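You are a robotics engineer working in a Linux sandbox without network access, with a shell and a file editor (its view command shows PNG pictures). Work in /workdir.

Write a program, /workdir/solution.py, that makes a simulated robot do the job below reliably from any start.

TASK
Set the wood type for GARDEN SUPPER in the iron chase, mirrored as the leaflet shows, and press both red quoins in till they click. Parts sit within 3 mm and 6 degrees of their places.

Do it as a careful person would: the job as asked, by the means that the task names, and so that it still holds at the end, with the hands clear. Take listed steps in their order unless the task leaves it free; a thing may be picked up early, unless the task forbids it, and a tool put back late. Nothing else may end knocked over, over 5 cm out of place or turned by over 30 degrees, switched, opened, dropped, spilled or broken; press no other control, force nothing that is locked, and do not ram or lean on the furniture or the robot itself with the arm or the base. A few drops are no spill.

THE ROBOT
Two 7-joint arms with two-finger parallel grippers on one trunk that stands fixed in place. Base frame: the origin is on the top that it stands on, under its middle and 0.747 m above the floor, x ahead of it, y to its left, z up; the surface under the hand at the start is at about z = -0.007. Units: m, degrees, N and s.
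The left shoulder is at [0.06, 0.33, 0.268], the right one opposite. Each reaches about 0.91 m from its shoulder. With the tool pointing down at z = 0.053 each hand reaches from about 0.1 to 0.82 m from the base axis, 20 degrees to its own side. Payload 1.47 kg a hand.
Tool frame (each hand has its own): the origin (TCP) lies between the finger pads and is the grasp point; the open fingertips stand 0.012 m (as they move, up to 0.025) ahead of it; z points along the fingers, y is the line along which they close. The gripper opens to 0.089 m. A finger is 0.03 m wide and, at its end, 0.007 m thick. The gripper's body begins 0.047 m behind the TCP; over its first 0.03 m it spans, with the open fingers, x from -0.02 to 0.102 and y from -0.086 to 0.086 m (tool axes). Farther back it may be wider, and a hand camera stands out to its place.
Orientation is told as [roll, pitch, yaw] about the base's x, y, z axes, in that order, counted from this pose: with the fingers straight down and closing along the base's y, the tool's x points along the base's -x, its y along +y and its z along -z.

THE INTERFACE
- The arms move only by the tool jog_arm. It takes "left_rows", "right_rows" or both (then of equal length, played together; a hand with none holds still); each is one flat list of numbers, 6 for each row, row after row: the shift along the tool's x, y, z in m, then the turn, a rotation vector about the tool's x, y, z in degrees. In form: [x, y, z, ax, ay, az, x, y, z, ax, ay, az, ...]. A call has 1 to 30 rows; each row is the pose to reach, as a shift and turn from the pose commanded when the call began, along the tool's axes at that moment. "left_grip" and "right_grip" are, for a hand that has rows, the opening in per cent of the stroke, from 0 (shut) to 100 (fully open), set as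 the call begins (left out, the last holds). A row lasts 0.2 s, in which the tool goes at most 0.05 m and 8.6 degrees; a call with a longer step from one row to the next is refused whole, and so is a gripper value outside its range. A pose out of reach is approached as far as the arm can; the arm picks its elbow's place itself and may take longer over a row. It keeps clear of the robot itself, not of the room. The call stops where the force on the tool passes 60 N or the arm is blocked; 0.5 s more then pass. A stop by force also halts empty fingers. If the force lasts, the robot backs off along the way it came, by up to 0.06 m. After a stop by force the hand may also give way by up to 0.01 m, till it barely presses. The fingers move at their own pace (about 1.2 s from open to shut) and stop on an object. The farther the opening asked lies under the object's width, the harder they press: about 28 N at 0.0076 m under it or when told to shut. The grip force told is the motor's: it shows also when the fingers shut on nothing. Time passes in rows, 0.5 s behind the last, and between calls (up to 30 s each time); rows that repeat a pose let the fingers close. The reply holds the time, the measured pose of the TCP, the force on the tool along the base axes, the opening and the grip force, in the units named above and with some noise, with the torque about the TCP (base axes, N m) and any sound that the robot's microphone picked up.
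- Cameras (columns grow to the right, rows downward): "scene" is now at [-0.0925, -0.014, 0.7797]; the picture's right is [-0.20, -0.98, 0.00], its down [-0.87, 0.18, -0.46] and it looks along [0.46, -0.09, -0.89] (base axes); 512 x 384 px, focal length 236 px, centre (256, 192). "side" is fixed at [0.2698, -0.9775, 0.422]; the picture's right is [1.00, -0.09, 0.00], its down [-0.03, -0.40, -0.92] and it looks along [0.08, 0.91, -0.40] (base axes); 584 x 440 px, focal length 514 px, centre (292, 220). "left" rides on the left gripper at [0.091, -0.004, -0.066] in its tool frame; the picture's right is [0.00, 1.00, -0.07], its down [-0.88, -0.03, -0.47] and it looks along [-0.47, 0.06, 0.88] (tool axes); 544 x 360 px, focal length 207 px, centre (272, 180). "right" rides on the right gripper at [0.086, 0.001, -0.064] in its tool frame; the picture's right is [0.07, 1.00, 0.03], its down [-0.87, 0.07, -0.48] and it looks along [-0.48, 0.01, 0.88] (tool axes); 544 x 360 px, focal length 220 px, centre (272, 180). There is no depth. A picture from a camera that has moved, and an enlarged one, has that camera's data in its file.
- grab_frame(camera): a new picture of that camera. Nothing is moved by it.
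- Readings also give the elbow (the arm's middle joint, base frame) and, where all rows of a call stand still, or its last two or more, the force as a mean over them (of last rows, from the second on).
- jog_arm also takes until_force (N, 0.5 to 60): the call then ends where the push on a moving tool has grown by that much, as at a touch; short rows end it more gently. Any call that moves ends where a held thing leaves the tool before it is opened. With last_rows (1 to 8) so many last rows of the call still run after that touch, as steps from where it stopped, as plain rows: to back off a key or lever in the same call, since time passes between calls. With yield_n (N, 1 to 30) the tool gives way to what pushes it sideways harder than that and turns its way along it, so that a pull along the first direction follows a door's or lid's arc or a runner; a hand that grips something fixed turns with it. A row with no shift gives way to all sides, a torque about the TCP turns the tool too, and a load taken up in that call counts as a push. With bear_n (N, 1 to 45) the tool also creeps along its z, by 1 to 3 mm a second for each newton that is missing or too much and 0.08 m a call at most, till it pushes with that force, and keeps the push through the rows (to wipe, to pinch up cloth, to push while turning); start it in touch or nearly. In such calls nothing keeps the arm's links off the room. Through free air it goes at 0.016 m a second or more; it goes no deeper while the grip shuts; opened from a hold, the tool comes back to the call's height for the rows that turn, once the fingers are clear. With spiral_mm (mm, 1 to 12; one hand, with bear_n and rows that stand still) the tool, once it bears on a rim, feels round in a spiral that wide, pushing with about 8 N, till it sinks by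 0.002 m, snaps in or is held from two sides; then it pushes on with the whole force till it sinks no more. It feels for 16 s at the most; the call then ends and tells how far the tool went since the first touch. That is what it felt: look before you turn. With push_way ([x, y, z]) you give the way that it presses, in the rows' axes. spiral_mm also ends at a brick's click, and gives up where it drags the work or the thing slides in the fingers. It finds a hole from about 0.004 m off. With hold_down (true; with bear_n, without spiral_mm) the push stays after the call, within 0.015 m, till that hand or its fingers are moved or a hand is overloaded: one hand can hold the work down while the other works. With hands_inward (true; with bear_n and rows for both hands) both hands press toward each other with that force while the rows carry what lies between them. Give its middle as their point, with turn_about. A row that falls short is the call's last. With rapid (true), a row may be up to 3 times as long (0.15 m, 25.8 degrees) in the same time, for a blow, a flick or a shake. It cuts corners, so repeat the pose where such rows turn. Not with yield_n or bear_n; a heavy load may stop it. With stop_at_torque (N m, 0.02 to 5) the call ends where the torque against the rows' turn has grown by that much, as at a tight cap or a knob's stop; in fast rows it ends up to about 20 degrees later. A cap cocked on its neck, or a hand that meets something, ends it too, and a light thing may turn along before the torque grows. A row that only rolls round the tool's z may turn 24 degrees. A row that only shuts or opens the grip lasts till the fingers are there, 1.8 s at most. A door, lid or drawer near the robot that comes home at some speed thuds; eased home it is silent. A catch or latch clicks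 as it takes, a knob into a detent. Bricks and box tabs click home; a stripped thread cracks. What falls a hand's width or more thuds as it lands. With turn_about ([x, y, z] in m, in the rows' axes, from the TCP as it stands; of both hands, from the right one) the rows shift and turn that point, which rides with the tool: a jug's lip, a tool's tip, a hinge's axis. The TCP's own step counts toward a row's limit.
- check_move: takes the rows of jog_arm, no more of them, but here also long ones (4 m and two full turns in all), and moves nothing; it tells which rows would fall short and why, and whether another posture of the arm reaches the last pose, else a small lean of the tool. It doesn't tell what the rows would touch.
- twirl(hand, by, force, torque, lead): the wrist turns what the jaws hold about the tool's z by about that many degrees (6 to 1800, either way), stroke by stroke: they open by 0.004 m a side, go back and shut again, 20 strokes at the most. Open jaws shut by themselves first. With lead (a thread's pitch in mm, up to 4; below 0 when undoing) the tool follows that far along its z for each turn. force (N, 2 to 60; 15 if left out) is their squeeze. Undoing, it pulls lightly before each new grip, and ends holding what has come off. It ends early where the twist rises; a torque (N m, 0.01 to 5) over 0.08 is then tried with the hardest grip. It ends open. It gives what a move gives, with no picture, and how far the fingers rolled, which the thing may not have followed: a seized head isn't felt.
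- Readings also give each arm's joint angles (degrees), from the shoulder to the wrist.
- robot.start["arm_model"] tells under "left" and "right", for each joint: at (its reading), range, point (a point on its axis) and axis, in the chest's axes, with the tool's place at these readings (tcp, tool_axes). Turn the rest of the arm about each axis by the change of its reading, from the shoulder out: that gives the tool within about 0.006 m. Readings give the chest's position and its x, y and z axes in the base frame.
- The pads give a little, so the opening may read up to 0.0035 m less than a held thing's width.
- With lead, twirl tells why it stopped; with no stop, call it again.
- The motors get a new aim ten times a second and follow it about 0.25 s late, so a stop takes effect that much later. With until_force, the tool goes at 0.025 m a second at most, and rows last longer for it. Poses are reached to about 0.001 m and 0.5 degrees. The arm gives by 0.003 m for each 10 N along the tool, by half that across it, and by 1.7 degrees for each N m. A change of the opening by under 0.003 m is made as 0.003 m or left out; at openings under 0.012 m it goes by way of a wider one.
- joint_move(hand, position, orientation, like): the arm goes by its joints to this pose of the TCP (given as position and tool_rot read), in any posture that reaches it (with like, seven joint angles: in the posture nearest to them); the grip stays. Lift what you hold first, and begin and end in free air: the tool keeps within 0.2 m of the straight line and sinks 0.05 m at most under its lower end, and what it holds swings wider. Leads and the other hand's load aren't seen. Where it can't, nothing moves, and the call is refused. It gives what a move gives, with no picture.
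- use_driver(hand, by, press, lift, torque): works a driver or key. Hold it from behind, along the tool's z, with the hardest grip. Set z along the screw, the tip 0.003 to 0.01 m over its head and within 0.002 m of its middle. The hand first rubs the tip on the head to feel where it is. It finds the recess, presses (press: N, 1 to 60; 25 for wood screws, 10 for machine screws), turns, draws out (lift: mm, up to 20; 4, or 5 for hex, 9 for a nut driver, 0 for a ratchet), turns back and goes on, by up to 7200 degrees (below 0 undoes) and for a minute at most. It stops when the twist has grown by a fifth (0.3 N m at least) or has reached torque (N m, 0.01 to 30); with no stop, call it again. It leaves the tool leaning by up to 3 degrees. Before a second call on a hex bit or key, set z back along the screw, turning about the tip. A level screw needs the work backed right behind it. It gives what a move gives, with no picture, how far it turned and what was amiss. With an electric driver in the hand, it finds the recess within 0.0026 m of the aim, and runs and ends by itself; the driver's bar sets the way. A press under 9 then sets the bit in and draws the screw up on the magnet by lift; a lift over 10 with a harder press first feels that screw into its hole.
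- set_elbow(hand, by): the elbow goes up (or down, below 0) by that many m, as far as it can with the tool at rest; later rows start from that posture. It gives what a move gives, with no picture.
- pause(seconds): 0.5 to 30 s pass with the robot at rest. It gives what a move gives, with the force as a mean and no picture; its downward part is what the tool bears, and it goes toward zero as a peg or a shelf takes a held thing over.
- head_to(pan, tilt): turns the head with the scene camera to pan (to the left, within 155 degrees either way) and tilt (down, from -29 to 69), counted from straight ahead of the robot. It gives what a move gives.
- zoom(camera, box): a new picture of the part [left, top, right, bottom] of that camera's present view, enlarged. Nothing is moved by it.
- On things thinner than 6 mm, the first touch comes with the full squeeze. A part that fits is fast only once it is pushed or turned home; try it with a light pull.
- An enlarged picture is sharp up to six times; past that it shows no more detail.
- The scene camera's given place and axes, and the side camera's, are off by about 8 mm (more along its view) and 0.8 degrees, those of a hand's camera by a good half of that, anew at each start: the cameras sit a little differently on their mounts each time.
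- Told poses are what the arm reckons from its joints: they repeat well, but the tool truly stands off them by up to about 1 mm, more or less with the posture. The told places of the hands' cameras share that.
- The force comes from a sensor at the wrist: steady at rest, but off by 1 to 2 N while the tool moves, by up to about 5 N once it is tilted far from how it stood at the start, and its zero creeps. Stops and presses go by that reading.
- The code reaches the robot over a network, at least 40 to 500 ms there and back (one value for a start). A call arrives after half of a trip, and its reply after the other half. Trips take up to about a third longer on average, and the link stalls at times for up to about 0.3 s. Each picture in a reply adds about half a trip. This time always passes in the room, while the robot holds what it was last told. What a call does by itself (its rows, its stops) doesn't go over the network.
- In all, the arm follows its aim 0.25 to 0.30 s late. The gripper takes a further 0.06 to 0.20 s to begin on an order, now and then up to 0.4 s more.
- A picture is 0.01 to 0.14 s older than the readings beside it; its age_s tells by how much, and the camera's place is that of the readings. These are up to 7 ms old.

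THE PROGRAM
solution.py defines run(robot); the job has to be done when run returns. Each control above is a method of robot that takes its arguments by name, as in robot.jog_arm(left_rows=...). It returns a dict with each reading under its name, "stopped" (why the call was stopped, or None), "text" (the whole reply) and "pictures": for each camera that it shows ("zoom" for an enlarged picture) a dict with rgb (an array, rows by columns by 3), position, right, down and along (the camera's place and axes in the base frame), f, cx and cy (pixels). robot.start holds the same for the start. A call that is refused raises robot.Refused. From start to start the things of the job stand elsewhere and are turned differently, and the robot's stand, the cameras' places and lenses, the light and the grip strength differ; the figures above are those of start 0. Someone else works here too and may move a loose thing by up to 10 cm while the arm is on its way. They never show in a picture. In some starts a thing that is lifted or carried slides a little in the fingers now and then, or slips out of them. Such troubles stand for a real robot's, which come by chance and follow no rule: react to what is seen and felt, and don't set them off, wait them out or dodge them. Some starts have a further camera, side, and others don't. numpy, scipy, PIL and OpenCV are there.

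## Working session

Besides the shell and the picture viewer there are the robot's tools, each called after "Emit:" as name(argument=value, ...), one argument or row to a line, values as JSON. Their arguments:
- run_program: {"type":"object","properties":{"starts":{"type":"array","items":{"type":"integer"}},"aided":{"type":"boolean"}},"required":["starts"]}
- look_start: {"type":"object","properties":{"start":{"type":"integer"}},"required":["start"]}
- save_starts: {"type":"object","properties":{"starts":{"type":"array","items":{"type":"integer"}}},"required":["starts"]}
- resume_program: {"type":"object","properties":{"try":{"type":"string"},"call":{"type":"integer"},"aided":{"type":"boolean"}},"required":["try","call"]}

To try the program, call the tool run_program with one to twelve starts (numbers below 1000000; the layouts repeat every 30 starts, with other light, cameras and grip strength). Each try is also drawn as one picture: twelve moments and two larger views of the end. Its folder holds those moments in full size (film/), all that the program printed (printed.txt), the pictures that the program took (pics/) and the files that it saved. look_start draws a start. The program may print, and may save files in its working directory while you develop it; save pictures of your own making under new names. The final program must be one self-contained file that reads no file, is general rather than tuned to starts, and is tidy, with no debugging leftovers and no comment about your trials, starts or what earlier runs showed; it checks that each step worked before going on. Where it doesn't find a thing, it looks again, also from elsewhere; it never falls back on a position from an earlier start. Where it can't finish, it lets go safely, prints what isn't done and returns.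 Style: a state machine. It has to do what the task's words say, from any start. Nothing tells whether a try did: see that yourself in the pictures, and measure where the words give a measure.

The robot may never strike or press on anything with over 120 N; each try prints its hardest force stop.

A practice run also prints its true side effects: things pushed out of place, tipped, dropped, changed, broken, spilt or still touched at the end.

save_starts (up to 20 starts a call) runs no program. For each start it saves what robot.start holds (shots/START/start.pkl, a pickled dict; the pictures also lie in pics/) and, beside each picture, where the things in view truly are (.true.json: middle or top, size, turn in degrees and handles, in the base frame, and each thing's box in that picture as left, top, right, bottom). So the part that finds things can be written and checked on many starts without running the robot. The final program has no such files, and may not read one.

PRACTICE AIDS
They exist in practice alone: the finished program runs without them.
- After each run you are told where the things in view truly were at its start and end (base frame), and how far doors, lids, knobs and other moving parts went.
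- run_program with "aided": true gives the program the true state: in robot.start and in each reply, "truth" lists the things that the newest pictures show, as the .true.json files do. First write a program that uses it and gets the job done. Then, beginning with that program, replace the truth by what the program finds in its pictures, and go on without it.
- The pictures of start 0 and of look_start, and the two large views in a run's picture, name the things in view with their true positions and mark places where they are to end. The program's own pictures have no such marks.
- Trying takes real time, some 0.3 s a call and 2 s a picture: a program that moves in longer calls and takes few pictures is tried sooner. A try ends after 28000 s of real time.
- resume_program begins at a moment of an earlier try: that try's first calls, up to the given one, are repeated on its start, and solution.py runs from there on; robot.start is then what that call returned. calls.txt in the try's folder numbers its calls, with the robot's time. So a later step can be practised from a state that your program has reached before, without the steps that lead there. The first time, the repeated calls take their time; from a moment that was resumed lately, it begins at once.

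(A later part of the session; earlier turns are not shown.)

```bash
cd /workdir && cat src/h_job.py
```

```text
# ---------------------------------------------------------------- the job

MOST_ATTEMPTS = 14                      # at one slot
TOUCH = {"step": 1 * MM, "until_force": 2.5}
LOWER = {"step": 3 * MM, "until_force": 4}
RELEASE = 3.6 * MM                      # by which the fingers open inside the chase
SIDE_GAP = 3.5 * MM                     # that a part keeps from its neighbours on its way down
CALIBRATION_VIEWS = ((90, 0.17, 0, 0), (90, 0.24, 25, 0.08), (180, 0.24, 0, 0.12), (180, 0.24, 0, -0.12),
                     (-90, 0.17, 0, 0), (-90, 0.24, 25, -0.08))  # turn, height, lean, shift sideways


class CannotFinish(Exception):
    """The job can't go on."""


class Slipped(Exception):
    """The held part has left the fingers."""


class Job:
    """A state machine: each state is a method that returns the next state, or None at the end."""

    def __init__(self, robot):
        self.link = Link(robot)
        self.arms = [Arm(self.link, name) for name in ("left", "right")]
        self.bench = Bench(self.arms)
        self.scene = self.overview = None
        self.slot = self.part = self.grasp = None
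        self.holding = False
        self.failed_grasps = []
        self.searches = iter(())
        self.reviews = 0

    def run(self):
        state = self.prepare
        try:
            while state:
                try:
                    state = state()
                except Slipped:
                    state = self.recover
        except (CannotFinish, self.link.robot.Refused) as reason:
            print(f"Stopped: {reason}")
            self.let_go()
        self.bench.park_all()
        self.report()

    # ------------------------------------------------------------ states: getting to know the bench

    def prepare(self):
        """Finds the chase and its size, and calibrates the cameras on it."""
        bench = self.bench
        bench.park_all()
        self.link.call("head_to", pan=0, tilt=62)
        self.scene = Camera(self.link, "scene")
        bench.chase = self.spot_chase()
        leaflet = find_leaflet(self.scene.whole(), bench.chase, bench.table)
        bench.fixtures += [leaflet] * bool(leaflet)
        sizes = [self.calibrate_hand(arm) for arm in self.arms]
        bench.chase_shape = ChaseShape(float(np.mean(sizes)))
        bench.table = bench.chase[2, 3] - bench.chase_shape.floor
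        bench.slots = lay_out(bench.scale)
        bench.park_all()
        self.calibrate_scene()
        if leaflet:
            view = self.scene.close_up(leaflet.grown(0.04).corners())
            bench.fixtures[-1] = find_leaflet(view, bench.chase, bench.table) or leaflet
        self.survey()
        return self.choose

    def choose(self):
        """Picks the next slot and the likeliest sighting of a part for it."""
        slot = next((slot for slot in self.bench.slots if slot.filled is None), None)
        if slot is None:
            return self.review
        if slot is not self.slot:
            self.slot, self.failed_grasps, self.searches = slot, [], self.ways_to_search()
        self.part = best_of(part for part in self.bench.loose if part.kind == slot.kind)
        return self.inspect if self.part else self.search

    def search(self):
        """Looks for a missing part in the next way that is left."""
        way = next(self.searches, None)
        if way is None:
            raise CannotFinish(f"no part found for {self.slot}")
        way()
        return self.choose

    def inspect(self):
        """Takes a close look at the part from two sides, and decides how to take it."""
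        bench, expected = self.bench, self.part
        self.part = self.look_closely(expected)
        if self.part is None or self.part.kind != self.slot.kind:
            return self.choose
        self.slot.attempts += 1
        if self.slot.attempts > MOST_ATTEMPTS:
            raise CannotFinish(f"too many attempts at {self.slot}")
        self.grasp = choose_grasp(bench, self.part, self.slot, self.failed_grasps)
        return self.pick if self.grasp else self.make_room

    def make_room(self):
        """Moves away the nearest neighbour of a part that can't be taken."""
        bench = self.bench
        others = [part for part in bench.loose if part is not self.part and part.credible]
        for other in sorted(others, key=lambda other: other.box.distance(self.part.pose[:3, 3]))[:3]:
            other = self.look_closely(other)
            if other is None:
                return self.choose
            grasps = feasible_grasps(bench, other, moving_grasps(other), self.slot, self.failed_grasps)
            if grasps:
                self.part, self.grasp = other, grasps[0]
                return self.pick
        raise CannotFinish(f"no way to take the part for {self.slot}")

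    # ------------------------------------------------------------ states: handling

    def pick(self):
        grasp, arm = self.grasp, self.grasp.arm
        tool, above = grasp.tool, grasp.tool @ shift(z=-0.05)
        if not (self.bench.travel(arm, above) and arm.reaches(tool)):
            self.failed_grasps.append((arm, tool))
            return self.inspect
        arm.set_opening(grasp.opening)
        arm.move(tool, step=5 * MM, until_force=4)
        if norm(arm.pose[:3, 3] - tool[:3, 3]) < 2.5 * MM:
            arm.set_opening(grasp.width - 10 * MM)
            self.holding = arm.squeezes and abs(arm.opening - grasp.width) < 3.5 * MM
        if not self.holding:
            self.failed_grasps.append((arm, tool))
            arm.set_opening(grasp.opening)
            arm.move(above)
            arm.set_opening(STROKE)
            return self.inspect
        self.bench.loose.remove(self.part)
        arm.move(shift(z=0.02) @ arm.aim @ shift(z=-0.025), step=0.015)
        self.check_hold()
        return self.carry if grasp.rest is None else self.put_aside

    def carry(self):
        """Brings the part over its slot, and sees how it sits in the fingers and where the chase is."""
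        grasp, arm = self.grasp, self.grasp.arm
        arrived = self.bench.travel(arm, self.tool_at(SIDE_GAP, -SIDE_GAP, 0.036), grasp.load)
        self.check_hold()
        if not arrived:
            self.failed_grasps.append((arm, grasp.tool))
            return self.put_aside
        if not self.measure_grip():
            return self.put_aside
        before = self.bench.chase
        if not self.track_chase(arm) or apart(before, self.bench.chase) > 0.01:
            return self.put_aside
        return {"strip": self.set_strip, "quoin": self.set_quoin}.get(self.slot.kind, self.set_block)

    def put_aside(self):
        """Puts the held part down on a free spot, to take it anew from there."""
        grasp, arm = self.grasp, self.grasp.arm
        if grasp.rest is None:
            grasp.rest = np.eye(4)
        for pose in itertools.islice(resting_places(self.bench, grasp, self.overview), 6):
            tool = pose @ grasp.grip
            arrived = self.bench.travel(arm, shift(z=0.035) @ tool, grasp.load) and arm.reaches(tool)
            self.check_hold()
            if arrived:
                arm.move(shift(z=8 * MM) @ tool, **LOWER) or arm.move(shift(z=-6 * MM) @ tool, **TOUCH)
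                self.check_hold()
                self.part = Part(grasp.shape, arm.pose @ inv(grasp.grip), 1.0, grasp.part.faced)
                self.bench.loose.append(self.part)
                self.release(12 * MM)
                return self.inspect
        raise CannotFinish("no free spot to put a part down")

    def recover(self):
        """Looks for a part that has slipped out, under the hand."""
        arm, self.holding = self.grasp.arm, False
        pose = arm.pose @ inv(self.grasp.grip)
        arm.move(shift(z=0.04) @ arm.aim)
        arm.set_opening(STROKE)
        self.part = Part(self.grasp.shape, placed(pose, (*pose[:2, 3], self.bench.table + 0.015)), 1.0)
        return self.inspect

    def set_block(self):
        """Lowers a block beside its place and slides it up to its neighbour; a row's last one slides over the wall."""
        slot, arm = self.slot, self.grasp.arm
        low = max(1.2 * MM, slot.rim + 1 * MM - self.fingertips()[:, 2].min())
        height = self.bench.chase_shape.height + 2.5 * MM if slot.ends_row else low
        gap = -SIDE_GAP if slot.row else -2 * MM
        if not self.lower(SIDE_GAP, gap, height):
            return self.back_out
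        x = self.slide_left(gap, max(height, self.held_offset()[2] + 0.3 * MM))
        if x is None:
            return self.back_out
        for ease in (0.9 * MM, 0.2 * MM, 1.6 * MM):
            arm.move(self.tool_at(x + ease * (1 if slot.ends_row else 0.5), gap, height))
            if not slot.ends_row or self.lower(x + ease, gap, low):
                return self.leave_part()
        return self.back_out

    def set_strip(self):
        """Dips one end of a strip in and up to the wall, then lowers the other, a finger's room off the row."""
        slot, arm, wall = self.slot, self.grasp.arm, self.bench.chase_shape.height
        by_wall = slot.row == len(ROWS) - 2
        gap = -16.3 * MM * self.bench.scale if by_wall else -RIB_THICKNESS - 2 * SIDE_GAP
        low = wall + 0.8 * MM - self.fingertips()[:, 2].min() if by_wall else 1 * MM
        if not self.lower(SIDE_GAP, gap, wall, pitch=-5):
            return self.back_out
        x = self.slide_left(gap, wall, pitch=-5)
        if x is None:
            return self.back_out
        for ease in (1.1 * MM, 0.4 * MM, 1.8 * MM):
            arm.move(self.tool_at(x + ease, gap, wall, -5))
            stopped = arm.move(self.tool_at(x + ease, gap, max(low, 4 * MM)), self.tool_at(x + ease, gap, low), **TOUCH)
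            self.check_hold()
            if not stopped or self.held_offset()[2] < wall - 3.5 * MM:
                return self.leave_part()
        return self.back_out

    def set_quoin(self):
        """Lowers a quoin between the last strip and the wall, and pushes it as hard as the grip allows."""
        arm, heard = self.grasp.arm, len(self.link.sounds)
        for y in np.array([0.6, -0.3, 1.5, -1.2, 2.4]) * MM:
            arm.move(self.tool_at(0, y, self.slot.rim + 4 * MM), **LOWER)
            if self.lower(0, y, 4 * MM):
                break
            arm.move(shift(z=3 * MM) @ arm.aim)
        else:
            return self.back_out
        arm.move(self.tool_at(0, y, -8 * MM), step=1 * MM, until_force=14)
        self.check_hold()
        arm.move(shift(z=-0.5 * MM) @ arm.pose)
        self.slot.clicked = self.clicked_since(heard)
        return self.leave_part()

    def back_out(self):
        """Lifts a part that would not go in, and checks what is set so far."""
        arm = self.grasp.arm
        arm.move(shift(z=0.035) @ arm.aim, step=0.01)
        self.check_hold()
        return self.put_aside

    def check_part(self):
        """Sees that the part stands where it was left."""
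        slot, bench = self.slot, self.bench
        view = self.grasp.arm.camera.close_up(slot.shape.bounds.grown(0.015).moved(bench.chase @ slot.filled).corners())
        if not self.sits(slot, [view], slot.filled) and not self.sits(slot, self.views_of(slot), slot.filled):
            self.part = Part(slot.shape, bench.chase @ slot.filled, 1.0)
            slot.filled = None
            return self.inspect
        if slot.kind == "quoin":
            return self.choose if slot.clicked else self.press_quoin
        if slot.kind == "strip" or (slot.ends_row and slot.row == len(ROWS) - 3):
            return self.close_up_row
        return self.choose

    def close_up_row(self):
        """Pushes the newest row, and all behind it, up to the far wall."""
        row = [slot for slot in self.bench.slots if slot.row == self.slot.row]
        for pair in zip(row[::2], row[1::2] or row):
            if not any(self.push(pair) for _ in range(3)):
                raise CannotFinish(f"{pair[0]} can't be pushed home")
        for slot in self.bench.slots:
            if slot.row <= self.slot.row:
                slot.filled = slot.pose
        self.grasp.arm.set_opening(STROKE)
        return self.choose

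    def press_quoin(self):
        """Presses on the quoin with the shut fingers till it clicks."""
        slot, arm = self.slot, self.grasp.arm
        for force in (25, 47, 52):
            heard, top = len(self.link.sounds), apply(slot.pose, (0, -2 * MM, slot.shape.half[2]))
            tool = self.point_at(arm, top + (0, 0, 8 * MM))
            arm.move(shift(z=-12 * MM) @ tool, **TOUCH)
            arm.move(shift(z=-20 * MM) @ arm.aim, step=1 * MM, until_force=force)
            arm.move(shift(z=0.03) @ tool, step=0.01)
            if self.clicked_since(heard):
                slot.clicked = True
                break
        arm.set_opening(STROKE)
        return self.choose

    def review(self):
        """Looks over the finished forme."""
        for row in range(len(ROWS)):
            slots = [slot for slot in self.bench.slots if slot.row == row]
            views = self.views_of(*slots)
            for slot in slots:
                if not self.sits(slot, views, slot.pose):
                    slot.filled = None
        return None

    # ------------------------------------------------------------ looking

    def spot_chase(self):
        """The chase's rough pose, from the scene camera."""
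        level = self.bench.table + 3 * MM
        for x, y in itertools.product((0.32, 0.2, 0.45), (0, -0.15, 0.15, -0.3, 0.3)):
            view = self.scene.close_up(Box(shift(x, y), (0.18, 0.22, 0)).corners())
            pose = find_chase(view, self.bench.chase_shape, level, self.bench.contents())
            if pose is not None:
                return placed(levelled(pose), view.on_level(view.project(pose[:3, 3]), level))
        raise CannotFinish("the chase was not found")

    def calibrate_hand(self, arm):
        """Sets the mount of a hand's camera and the chase's pose from views of the chase; returns its size."""
        bench = self.bench
        for _ in range(3):
            views = []
            for yaw, height, lean, aside in CALIBRATION_VIEWS:
                pose = turn(z=yaw_of(bench.chase) + 90 + yaw) @ DOWN @ turn(y=lean)
                camera = pose @ arm.camera.on_carrier
                eye = bench.chase[:3, 3] + camera[:3, 2] * (0.7, 0.7, 1) * height / camera[2, 2] + pose[:3, 1] * aside
                pose = placed(pose, eye - camera[:3, 3])
                if bench.clearance(pose, hand_spheres(arm.opening), bench.fixtures) > 0.03 and bench.travel(arm, pose):
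                    views.append(arm.camera.close_up(Box(bench.chase, (0.115, 0.115, 0.01)).corners()))
            found = calibrate(views, bench.chase_shape, bench.chase[2, 3])
            if found and found[2] > 0.7:
                bench.chase, size, _, arm.camera.mount = found
                return size
            bench.park_all()
            bench.chase = self.spot_chase()
        raise CannotFinish(f"the {arm.name} camera does not show the chase clearly")

    def calibrate_scene(self):
        bench = self.bench
        view = self.scene.close_up(Box(bench.chase, (0.13, 0.13, 0)).corners())
        seen = find_chase(view, bench.chase_shape, bench.chase[2, 3])
        if seen is not None:
            view.mount = inv(view.told) @ shift(*(bench.chase - seen)[:3, 3]) @ view.told
            fit_edges([view], bench.chase_shape, bench.chase, 3 * MM, (0, 0, 0, 0, 0, 0.2, 0, 8, 8, 12, 0.8, 0.8, 0.8))
            self.scene.mount = view.mount

    def track_chase(self, arm):
        """Updates the chase's pose from the hand's camera; returns whether it was seen."""
        bench = self.bench
        view = arm.camera.close_up(bench.chase_shape.bounds.grown(0.01).moved(bench.chase).corners())
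        view.screens.append(self.grasp.load.grown(2 * MM).moved(arm.pose))
        screens = [box.grown(1.5 * MM).moved(bench.chase) for box in bench.contents()]
        pose, share = fit_edges([view], bench.chase_shape, bench.chase, 2 * MM, (2, 2, 0.3, 0, 0, 1), screens)
        if share < 0.5:
            pose = find_chase(view, bench.chase_shape, bench.chase[2, 3], bench.contents())
        if pose is not None:
            bench.chase = levelled(pose)
        return pose is not None

    def note(self, parts):
        """Enters sightings of loose parts in place of older ones; returns those that can be real."""
        bench = self.bench
        parts = [part for part in parts if part.box.corners()[:, 2].min() > bench.table - 0.012 and not any(
            box.distance(part.pose[:3, 3]) < 0 for box in bench.forme() + bench.fixtures
            + [bench.chase_shape.plate.grown(3 * MM).moved(bench.chase)])]
        bench.loose = parts + [old for old in bench.loose if not any(old.coincides(new) for new in parts)]
        return parts

    def survey(self):
        """Looks over the whole bench with the scene camera."""
        bench, parts = self.bench, []
        bench.park_all()
        self.overview = self.scene.close_up(Box(shift(0.33), (0.22, 0.5, 0)).corners())
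        for x, y in itertools.product((0.07, 0.27, 0.48), (0.4, 0.16, -0.08, -0.32, -0.54)):
            parts += find_parts([self.scene.close_up(Box(shift(x, y), (0.135, 0.17, 0)).corners())], bench.table, bench.scale)
        self.note(distinct(parts))

    def ways_to_search(self):
        """First what the arms hide from the scene camera, then that camera again, then all the bench by hand."""
        hidden = [arm.shoulder[:2] + (x, y * arm.side) for x, y in ((0.14, 0), (0.1, 0.15), (0.04, -0.14)) for arm in self.arms]
        everywhere = list(itertools.product((0.15, 0.31, 0.47), np.arange(-0.54, 0.5, 0.16)))
        for point in hidden:
            yield partial(self.look_around, point)
        yield self.survey
        for point in everywhere:
            yield partial(self.look_around, point)
        for point in everywhere * (self.slot.kind in GLYPHS):
            yield partial(self.look_for_tumbled, self.slot.shape, point)

    def look_around(self, point):
        """Looks down on the surroundings of a point with a hand's camera."""
        bench = self.bench
        spot = Box(shift(*point[:2], bench.table), (0.02, 0.02, 0))
        view = bench.look(bench.arms_for(spot.pose[:3, 3]), spot, (0, 0, 0.28), 0.15)
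        found = find_parts([view], bench.table, bench.scale) if view else []
        return self.note([part for part in found if part.credible])

    def view_pair(self, box, margin, like=None):
        """Two close-ups of a box, from either side of its x axis."""
        across, arms = levelled(box.pose)[:3, 1] * 0.06, self.bench.arms_for(box.pose[:3, 3])
        sides = sorted((across, -across), key=lambda way: norm(box.pose[:3, 3] + way - arms[0].pose[:3, 3]))
        views = [self.bench.look(arms, box, way + (0, 0, 0.17), margin, like) for way in sides]
        return [view for view in views if view]

    def look_closely(self, expected):
        """The part at or near a sighting, as two close views show it; None if nothing is there."""
        bench = self.bench
        for _ in range(2):
            bench.loose = [part for part in bench.loose if part is not expected]
            views = self.view_pair(expected.box, 0.04)
            strips = [expected.pose] * (expected.kind == "strip")
            for ground in self.grounds_near(expected.pose) if len(views) == 2 else ():
                near = [part for part in self.note(find_parts(views, ground, bench.scale, strips))
                        if apart(part.pose, expected.pose) < (0.05 if part.kind == expected.kind else 0.012)]
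                if near:
                    return self.turn_up(min(near, key=lambda part: apart(part.pose, expected.pose)))
            moved = best_of(part for part in self.look_around(expected.pose[:3, 3]) if part.kind == expected.kind)
            if moved is None:
                break
            expected = moved
        if expected.shape.relief and expected.credible:
            return self.look_for_tumbled(expected.shape, expected.pose[:3, 3])
        return None

    def grounds_near(self, pose):
        """The levels on which a part near that pose can lie."""
        bench = self.bench
        near = bench.chase_shape.bounds.moved(bench.chase).distance(pose[:3, 3]) < 0.02
        return [bench.table] + [bench.chase[2, 3] + height for height in (0, 10 * MM, 20 * MM)] * int(near)

    def side_views(self, pose, margin):
        """Slanting views of a place from four sides."""
        spot = Box(levelled(pose), (0.01, 0.01, 0))
        for quarter in range(4):
            way = apply(turn(z=yaw_of(pose) + 90 + 90 * quarter), (0.13, 0, 0.15))
            view = self.bench.look(self.bench.arms_for(pose[:3, 3]), spot, way, margin)
            if view:
                yield view

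    def turn_up(self, part):
        """Settles on which face a part lies, and squares it up if it is all but level."""
        if not part.faced:
            faces = [part.pose @ turn(x=angle) for angle in (0, 90, 180, 270)]
            views = list(self.side_views(part.pose, 0.04))
            seen = best_of(fit_part(views, part.shape, face, 2.5 * MM, (3, 3, 3, 5, 5, 5))
                           for face in faces if any(stripe_seen(view, part.shape, face) for view in views))
            part.pose, part.faced = (seen.pose, True) if seen else (min(faces, key=lambda face: face[2, 2]), False)
        frame = resting_frames(part.pose)[0]
        if (part.pose @ frame)[2, 2] > np.cos(np.radians(1.5 if part.kind == "strip" else 4)):
            part.pose = levelled(part.pose @ frame) @ inv(frame)
        return part

    def look_for_tumbled(self, shape, point):
        bench, pose = self.bench, shift(*point[:2], self.bench.table + 0.012)
        views = list(self.side_views(pose, 0.09))
        grounds = sorted({*self.grounds_near(pose), bench.table + 6 * MM})
        part = find_tumbled(views, [shape], point, 0.08, grounds, bench.things()[1:]) if len(views) > 1 else None
        return next(iter(self.note([part] * bool(part))), None)

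    def views_of(self, *slots):
        corners = np.vstack([slot.shape.bounds.moved(slot.pose).corners() for slot in slots])
        return self.view_pair(Box.between(corners.min(axis=0), corners.max(axis=0)).moved(self.bench.chase), 0.012)

    def sits(self, slot, views, where):
        """Whether the views show a slot's part at that pose in the chase."""
        bench = self.bench
        if not views:
            return False
        loose = (3, 3, 2, 4, 4, 4) if len(views) > 1 else (3, 3, 0, 0, 0, 4)
        screens = [box.grown(-0.5 * MM) for box in bench.forme(without=slot)]
        seen = fit_part(views, slot.shape, bench.chase @ slot.filled, 2.5 * MM, loose, screens)
        pose = inv(bench.chase) @ seen.pose
        return (seen.score > (0.6 if slot.shape.relief else 0.4) and norm((pose - where)[:3, 3]) < 3 * MM
                and angle_between(pose, where) < 6)

    def measure_grip(self):
        """Sees how the part sits in the fingers; returns whether it can be set from that grip."""
        grasp, arm, slot = self.grasp, self.grasp.arm, self.slot
        view = arm.camera.close_up(grasp.load.grown(0.012).moved(arm.pose).corners())
        view.told, view.screens = inv(arm.pose) @ view.told, finger_screens(arm.opening)
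        good, seen = (0.8 if grasp.shape.relief else 0.75), None
        for x, z, pitch in sorted(grid((0, -4, 4, -8, 8), (0, -3, 3), (0, -8, 8)), key=norm):
            guess = shift(x * MM, 0, z * MM + 0.02) @ turn(y=pitch) @ shift(z=-0.02) @ inv(grasp.grip)
            seen = best_of([seen, fit_part([view], grasp.shape, guess, 3 * MM, (4, 1, 3, 1, 6, 1))])
            if seen.score > good:
                break
        if seen.score < good - 0.2:
            return False
        grasp.grip = inv(seen.pose)
        tips = self.fingertips()
        overhang = slot.column > 0 and slot.shape.relief and tips[:, 0].min() < 0.5 * MM - slot.shape.half[0]
        too_deep = tips[:, 2].min() < slot.rim - {"strip": 6.5 * MM, "quoin": 2 * MM}.get(slot.kind, 2.5 * MM)
        return not overhang and not too_deep and grasp.grip[2, 2] < -np.cos(np.radians(10))

    # ------------------------------------------------------------ moving in the chase

    def tool_at(self, x, y, z, pitch=0.0):
        """The tool's pose that holds the part that far off its slot."""
        return self.bench.chase @ shift(x, y, z) @ self.slot.pose @ turn(y=pitch) @ self.grasp.grip

    def held_offset(self):
        """How far the held part is off its slot."""
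        return (inv(self.bench.chase) @ self.grasp.arm.pose @ inv(self.grasp.grip) - self.slot.pose)[:3, 3]

    def fingertips(self):
        """The corners of the fingertips, from the middle of the held part's foot."""
        grasp = self.grasp
        corners = grid((-FINGER_HALF_WIDTH, FINGER_HALF_WIDTH), (-grasp.width / 2, grasp.width / 2), [tip_length(grasp.width)])
        return apply(grasp.grip, corners) + (0, 0, grasp.shape.half[2])

    def check_hold(self):
        arm = self.grasp.arm
        if not arm.squeezes or arm.opening < self.grasp.width - 4 * MM:
            raise Slipped

    def lower(self, x, y, z, pitch=0.0):
        """Lowers the held part straight down to that offset from its slot; returns whether it got there."""
        arm = self.grasp.arm
        arm.move(self.tool_at(x, y, self.held_offset()[2], pitch), self.tool_at(x, y, z, pitch), **LOWER)
        self.check_hold()
        return self.held_offset()[2] < z + 2.5 * MM

    def slide_left(self, y, z, pitch=0.0):
        """Slides the held part left till it touches; returns its offset there, or None if that is no likely place."""
        arm = self.grasp.arm
        for lift in (0, 1.2 * MM):
            touched = arm.move(self.tool_at(-6 * MM, y, z + lift, pitch), **TOUCH)
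            self.check_hold()
            x = self.held_offset()[0]
            if x < 1.2 * MM:
                return x if touched else None
            arm.move(self.tool_at(x + 1 * MM, y, z + 1.2 * MM, pitch))
        return None

    def release(self, by):
        """Opens the fingers by that much and draws the hand back."""
        arm, self.holding = self.grasp.arm, False
        arm.set_opening(arm.opening + by)
        arm.move(arm.aim @ shift(z=-0.02), shift(z=0.02) @ arm.aim @ shift(z=-0.03), step=0.008)
        arm.set_opening(STROKE)

    def leave_part(self):
        self.slot.filled = shift(*self.held_offset()[:2]) @ self.slot.pose
        self.release(RELEASE)
        return self.check_part

    def point_at(self, arm, point):
        """Brings the nearly shut fingertips over a point of the chase, broad side to the rows; returns the pose there."""
        poses = [self.bench.chase @ shift(*point) @ turn(z=yaw) @ DOWN @ shift(z=-tip_length(0.002)) for yaw in (0, 180)]
        if arm.opening > 5 * MM:
            arm.set_opening(2 * MM)
        for pose in sorted(poses, key=lambda pose: angle_between(pose, arm.pose)):
            if self.bench.travel(arm, placed(pose, (*pose[:2, 3], self.bench.chase[2, 3] + 0.06))):
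                return pose
        raise CannotFinish("the hand does not get over the chase")

    def push(self, slots):
        """Pushes the parts of these slots away from the seats with a fingertip; returns whether they are home."""
        bench, arm = self.bench, self.grasp.arm
        half = slots[0].shape.half[1]
        thickness = 1 * MM + (TIP_THICKNESS if slots[0].kind == "strip" else RIB_THICKNESS)
        x = np.mean([slot.filled[0, 3] for slot in slots])
        start = min(slot.filled[1, 3] for slot in slots) - half - thickness - 4 * MM
        home = slots[0].pose[1, 3] - half - thickness
        tool = self.point_at(arm, (x, start, 7 * MM))
        arm.move(shift(z=7 * MM) @ tool, **LOWER) or arm.move(tool, step=1 * MM, until_force=1.5)
        way = bench.chase[:3, 1]
        arm.move(shift(*way * (home - start - 3 * MM)) @ arm.aim, step=2 * MM, until_force=5)
        arm.move(shift(*way * 8 * MM) @ arm.aim, step=1 * MM, until_force=3.5)
        reached = apply(inv(bench.chase), arm.pose[:3, 3])[1] - home
        back = shift(*way * -4 * MM) @ arm.aim
        arm.move(back, shift(z=0.04) @ back, step=0.01)
        return -1.5 * MM < reached < 3.5 * MM

    def clicked_since(self, count):
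        """Whether the last telling sound since so many were heard was a catch taking."""
        telling = re.findall("snap|click|pop", " ".join(self.link.sounds[count:]))
        return bool(telling) and telling[-1] != "pop"

    # ------------------------------------------------------------ ending

    def let_go(self):
        """Puts down what is held."""
        if self.holding:
            try:
                self.put_aside()
            except Slipped:
                pass
            except CannotFinish:
                self.grasp.arm.move(shift(z=-0.15) @ self.grasp.arm.aim, **LOWER)
                self.release(RELEASE)

    def report(self):
        slots = self.bench.slots
        undone = [f"{slot} is not in its place" for slot in slots if slot.filled is None]
        undone += [f"{slot} has not clicked" for slot in slots if slot.kind == "quoin" and not slot.clicked]
        if undone or not slots:
            print("Not done: " + ("; ".join(undone) or "no type is set"))
        else:
            print("Done: the type is set and both quoins have clicked.")


def run(robot):
    Job(robot).run()
```

```bash
cd /workdir && cat src/a_base.py src/e_arm.py
```

```text
import copy
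import itertools
import re
from functools import lru_cache, partial

import cv2
import numpy as np
from scipy import ndimage
from scipy.optimize import least_squares
from scipy.spatial.transform import Rotation

MM = 1e-3


# ---------------------------------------------------------------- poses (4 x 4 matrices)

def shift(x=0.0, y=0.0, z=0.0):
    pose = np.eye(4)
    pose[:3, 3] = x, y, z
    return pose


def turn(x=0.0, y=0.0, z=0.0):
    """A turn by a rotation vector in degrees."""
    pose = np.eye(4)
    pose[:3, :3] = cv2.Rodrigues(np.radians([x, y, z]))[0]
    return pose


def inv(pose):
    return np.linalg.inv(pose)


def apply(pose, points):
    return np.asarray(points, float) @ pose[:3, :3].T + pose[:3, 3]


def placed(pose, position):
    """The same orientation at another position."""
    pose = pose.copy()
    pose[:3, 3] = position
    return pose


def rotvec(pose):
    return Rotation.from_matrix(pose[:3, :3]).as_rotvec(degrees=True)


def yaw_of(pose):
    return np.degrees(np.arctan2(pose[1, 0], pose[0, 0]))


def wrap(angle):
    return (angle + 180) % 360 - 180


def norm(vector):
    return np.linalg.norm(vector, axis=-1)


def unit(vector):
    return vector / (norm(vector)[..., None] + 1e-12)


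def levelled(pose):
    return placed(turn(z=yaw_of(pose)), pose[:3, 3])


def between(one, other, part):
    """The pose that part of the way from one to the other."""
    leg = inv(one) @ other
    return one @ shift(*leg[:3, 3] * part) @ turn(*rotvec(leg) * part)


def angle_between(one, other):
    return norm(rotvec(inv(one) @ other))


def grid(*axes):
    return np.array(list(itertools.product(*axes)), float)


def apart(a, b):
    """Horizontal distance of two poses."""
    return norm(a[:2, 3] - b[:2, 3])


def resting_frames(pose):
    """The four quarter turns of a box's own axes that bring its most upward face to the top."""
    return sorted(CUBE_TURNS, key=lambda frame: -(pose @ frame)[2, 2])[:4]


CUBE_TURNS = [np.round(turn(*vector)) for vector in Rotation.create_group("O").as_rotvec(degrees=True)]


class Box:
    """A solid box: the pose of its middle, its half sizes and a rounded padding that counts for distances."""

    def __init__(self, pose, half, padding=0.0):
        self.pose, self.half, self.padding = pose, np.asarray(half, float), padding

    @classmethod
    def between(cls, low, high, padding=0.0):
        low, high = np.asarray(low, float), np.asarray(high, float)
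        return cls(shift(*(low + high) / 2), abs(high - low) / 2, padding)

    def moved(self, pose):
        return Box(pose @ self.pose, self.half, self.padding)

    def reframed(self, frame):
        """The same box, told in axes that differ by quarter turns."""
        return Box(self.pose @ frame, self.half @ abs(frame[:3, :3]))

    def grown(self, by):
        return Box(self.pose, self.half + by)

    def corners(self):
        return apply(self.pose, grid((-1, 1), (-1, 1), (-1, 1)) * self.half)

    def distance(self, points):
        """Signed distance of points from the surface."""
        over = abs(apply(inv(self.pose), points)) - self.half
        return norm(np.maximum(over, 0)) + np.minimum(over.max(axis=-1), 0) - self.padding

    def hides(self, points, eye):
        back = inv(self.pose)
        points = apply(back, points)
        way = apply(back, eye) - points + 1e-12
        a, b = (-self.half - points) / way, (self.half - points) / way
        enter, leave = np.minimum(a, b).max(axis=1), np.maximum(a, b).min(axis=1)
        return (enter < leave) & (leave > 0) & (enter < 1)


# ---------------------------------------------------------------- the robot

DOWN = np.diag([-1.0, 1.0, -1.0, 1.0])  # the tool pointing down and closing along y
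STROKE = 88.7 * MM
FINGER_HALF_WIDTH = 15 * MM
TIP_THICKNESS = 7.3 * MM
RIB_THICKNESS = 14 * MM                 # of a finger with the rib on its back
RIB_START = 7 * MM                      # from the fingertip


def tip_length(opening):
    """How far the fingertips stand ahead of the TCP; they swing on links."""
    return np.sqrt((55 * MM) ** 2 - (opening / 2 - 9 * MM) ** 2) - 30 * MM


def hand_spheres(opening):
    """Points and spheres (x, y, z, radius) that outline the hand, in the tool frame."""
    gap, tip = opening / 2, tip_length(opening)
    pad = grid(np.linspace(-1, 1, 7) * FINGER_HALF_WIDTH, (0, TIP_THICKNESS), np.arange(0, -33, -8) * MM, [0])
    rib = grid((-7.5 * MM, 0, 7.5 * MM), [RIB_THICKNESS], np.arange(0, -25, -6) * MM - RIB_START, [0])
    links = np.array([(-6, 8, -42, 11), (6, 8, -42, 11), (0, 26, -61, 12), (0, 38, -72, 12)]) * MM
    side = np.vstack([np.vstack([pad, rib, links]) + (0, gap, tip, 0), np.array([(0, 22, -72, 31), (0, 15, -112, 37)]) * MM])
    camera_and_wrist = [(95, 0, -78, 21), (60, 0, -110, 10), (-40, 0, -105, 26),
                        (0, 0, -165, 42), (0, 0, -210, 42), (0, 0, -255, 45)]
    return np.vstack([side, side * (1, -1, 1, 1), np.array(camera_and_wrist) * MM])


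def finger_screens(opening):
    """What the fingers hide from the hand's camera, in the tool frame."""
    gap, tip = opening / 2, tip_length(opening)
    pieces = [(FINGER_HALF_WIDTH, -0.6 * MM, RIB_THICKNESS, 0), (17 * MM, -2 * MM, 45 * MM, 34 * MM)]
    return [Box.between((-x - MM, sign * (gap + inner), -0.1), (x + MM, sign * (gap + outer), tip + MM - start))
            for x, inner, outer, start in pieces for sign in (-1, 1)]


class Link:
    """The robot's controls, its newest readings and what it has heard."""

    def __init__(self, robot):
        self.robot = robot
        self.readings = dict(robot.start)
        self.sounds = []

    def call(self, control, **arguments):
        reply = getattr(self.robot, control)(**arguments)
        self.readings.update(reply)
        self.sounds += [line for line in reply["text"].splitlines() if line.startswith("heard")]
        return reply


class Camera:
    """One of the robot's cameras. `carrier` gives the pose of what it rides on, `screens` what rides along."""

    def __init__(self, link, name, carrier=lambda: np.eye(4), screens=lambda: []):
        self.link, self.name, self.carrier, self.screens = link, name, carrier, screens
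        self.mount = np.eye(4)
        self.frame = self.whole()
        self.on_carrier = inv(carrier()) @ self.frame.told

    def _view(self, picture):
        return View(picture, self.mount, [box.moved(self.carrier()) for box in self.screens()])

    def whole(self):
        return self._view(self.link.call("grab_frame", camera=self.name)["pictures"][self.name])

    def preview(self, carrier):
        """The camera's geometry with its carrier at that pose."""
        self.frame.told, self.frame.mount = carrier @ self.on_carrier, self.mount
        self.frame.screens = [box.moved(carrier) for box in self.screens()]
        return self.frame

    def close_up(self, points):
        """An enlarged picture of the part of the view that these points span."""
        pixels = self.preview(self.carrier()).project(points)
        low = np.clip(pixels.min(axis=0), 0, self.frame.size - 40)
        high = np.clip(pixels.max(axis=0), low + 40, self.frame.size)
        reply = self.link.call("zoom", camera=self.name, box=[int(edge) for edge in (*low, *high)])
        return self._view(reply["pictures"]["zoom"])


class Arm:
    """One arm: its readings, its kinematics and its plain moves. `aim` follows the commanded pose."""

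    def __init__(self, link, name):
        self.link, self.name = link, name
        model = link.readings["arm_model"][name]
        chest = shift(*link.readings["chest position"])
        chest[:3, :3] = Rotation.from_matrix(np.transpose(link.readings["chest axes"])).as_matrix()
        self.rest_joints, self.limits = np.array(model["at"]), np.array(model["range"])
        self.points, self.axes = apply(chest, model["point"]), unit(np.array(model["axis"]) @ chest[:3, :3].T)
        self.rest_tool = chest @ shift(*model["tcp"])
        self.rest_tool[:3, :3] @= Rotation.from_matrix(np.transpose(model["tool_axes"])).as_matrix()
        self.shoulder = self.points[0]
        self.side = np.sign(self.shoulder[1])
        self.camera = Camera(link, name, lambda: self.pose, lambda: finger_screens(self.opening))
        self.aim = self.pose

    def reading(self, what):
        return np.array(self.link.readings[f"{self.name}_{what}"], float)

    @property
    def pose(self):
        pose = shift(*self.reading("position"))
        pose[:3, :3] = Rotation.from_euler("xyz", self.reading("tool_rot"), degrees=True).as_matrix()
        return pose @ DOWN

    @property
    def joints(self):
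        return self.reading("joint angles")

    @property
    def opening(self):
        return float(self.reading("gripper_width"))

    @property
    def force(self):
        return self.reading("ft_force")

    def chain(self, joints):
        """The tool's pose at these joint angles, with a point on each joint's axis and the axes."""
        rotation, offset, points, axes = np.eye(3), np.zeros(3), [], []
        for point, axis, angle in zip(self.points, self.axes, np.radians(joints - self.rest_joints)):
            points.append(rotation @ point + offset)
            axes.append(rotation @ axis)
            rotation = rotation @ cv2.Rodrigues(axis * angle)[0]
            offset = points[-1] - rotation @ point
        moved = shift(*offset)
        moved[:3, :3] = rotation
        return moved @ self.rest_tool, np.array(points), np.array(axes)

    def solve(self, pose):
        """Joint angles for a pose, with the elbow up; None if it is out of reach."""
        best, best_slack = None, 1.0
        for elbow in (40, 0, -40):
            joints = self._solve_with_elbow(pose, elbow)
            if joints is not None and self.slack(joints) > best_slack:
                best, best_slack = joints, self.slack(joints)
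            if best_slack > 20:
                break
        return best

    def _solve_with_elbow(self, pose, elbow):
        out = apply(pose, (0, 0, -0.25)) - self.shoulder
        joints = np.array([self.axes[0, 2] * np.degrees(np.arctan2(out[1], out[0])) - elbow, 0, elbow, 115, 0, 65, 0])
        joints[6] = yaw_of(inv(self.chain(joints)[0]) @ pose) * np.sign(self.axes[6] @ self.rest_tool[:3, 2])
        for _ in range(20):
            tool, points, axes = self.chain(joints)
            miss = np.r_[pose[:3, 3] - tool[:3, 3], 0.2 * cv2.Rodrigues(pose[:3, :3] @ tool[:3, :3].T)[0].ravel()]
            if norm(miss) < 0.3 * MM:
                return wrap(joints - self.limits.mean(axis=1)) + self.limits.mean(axis=1)
            slopes = np.hstack([np.cross(axes, tool[:3, 3] - points), 0.2 * axes]).T * [1, 1, 0, 1, 1, 1, 1]
            step = np.degrees(slopes.T @ np.linalg.solve(slopes @ slopes.T + 1e-4 * np.eye(6), miss))
            joints = joints + step * min(1, 30 / abs(step).max())
        return None

    def slack(self, joints):
        """Degrees left to the nearest end of a joint."""
        return min((joints - self.limits[:, 0]).min(), (self.limits[:, 1] - joints).min())

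    def winding(self, joints):
        """Degrees that the tool turns about the vertical on the way to these joint angles."""
        poses = [self.chain(step)[0] for step in np.linspace(self.joints, joints, 9)]
        return sum(rotvec(after @ inv(before))[2] for before, after in zip(poses, poses[1:]))

    def _rows(self, poses):
        legs = [inv(self.aim) @ pose for pose in poses]
        return {f"{self.name}_rows": [float(value) for leg in legs for value in (*leg[:3, 3], *rotvec(leg))]}

    def move(self, *path, step=0.04, opening=None, **options):
        """Moves the tool through these poses on straight lines. Returns why it was stopped, or None."""
        poses = [self.aim]
        for start, end in zip((self.aim, *path), path):
            count = int(max(norm(end[:3, 3] - start[:3, 3]) / step, angle_between(start, end) / 8)) + 1
            poses += [between(start, end, k / count) for k in range(1, count + 1)]
        if opening is not None:
            options[f"{self.name}_grip"] = float(np.clip(100 * opening / STROKE, 0, 100))
        for first in range(1, len(poses), 30):
            rows = poses[first:first + 30]
            stopped = self.link.call("jog_arm", **self._rows(rows), **options)["stopped"]
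            if stopped:
                self.aim = self._nearest_on(poses) if "row's line" in stopped else self.pose
                return stopped
            self.aim = rows[-1]
        return None

    def _nearest_on(self, poses):
        here = self.pose
        steps = [between(a, b, part) for a, b in zip(poses, poses[1:]) for part in np.linspace(0, 1, 11)]
        return min(steps, key=lambda pose: norm(pose[:3, 3] - here[:3, 3]) + 0.02 * np.linalg.norm((pose - here)[:3, :3]))

    def settle(self):
        """To be called at rest in free air: makes the aim agree with the readings."""
        self.aim = between(self.aim, self.pose, 0.7)

    def set_opening(self, opening):
        """Opens or shuts the fingers and waits for them."""
        for _ in range(3):
            before = self.opening
            self.move(self.aim, opening=opening)
            if abs(self.opening - opening) < 2 * MM or abs(self.opening - before) < 0.3 * MM or self.squeezes:
                return

    @property
    def squeezes(self):
        return self.reading("grasp_force") > 8

    def reaches(self, *path):
        return "fall short" not in self.link.call("check_move", **self._rows(path))["text"]

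    def swing(self, pose, joints):
        """Goes to a pose by the joints. Returns whether it got there."""
        angles = Rotation.from_matrix((pose @ DOWN)[:3, :3]).as_euler("xyz", degrees=True)
        try:
            stopped = self.link.call("joint_move", hand=self.name, position=pose[:3, 3].tolist(),
                                     orientation=angles.tolist(), like=joints.tolist())["stopped"]
        except self.link.robot.Refused:
            return False
        self.aim = self.pose
        return not stopped
```

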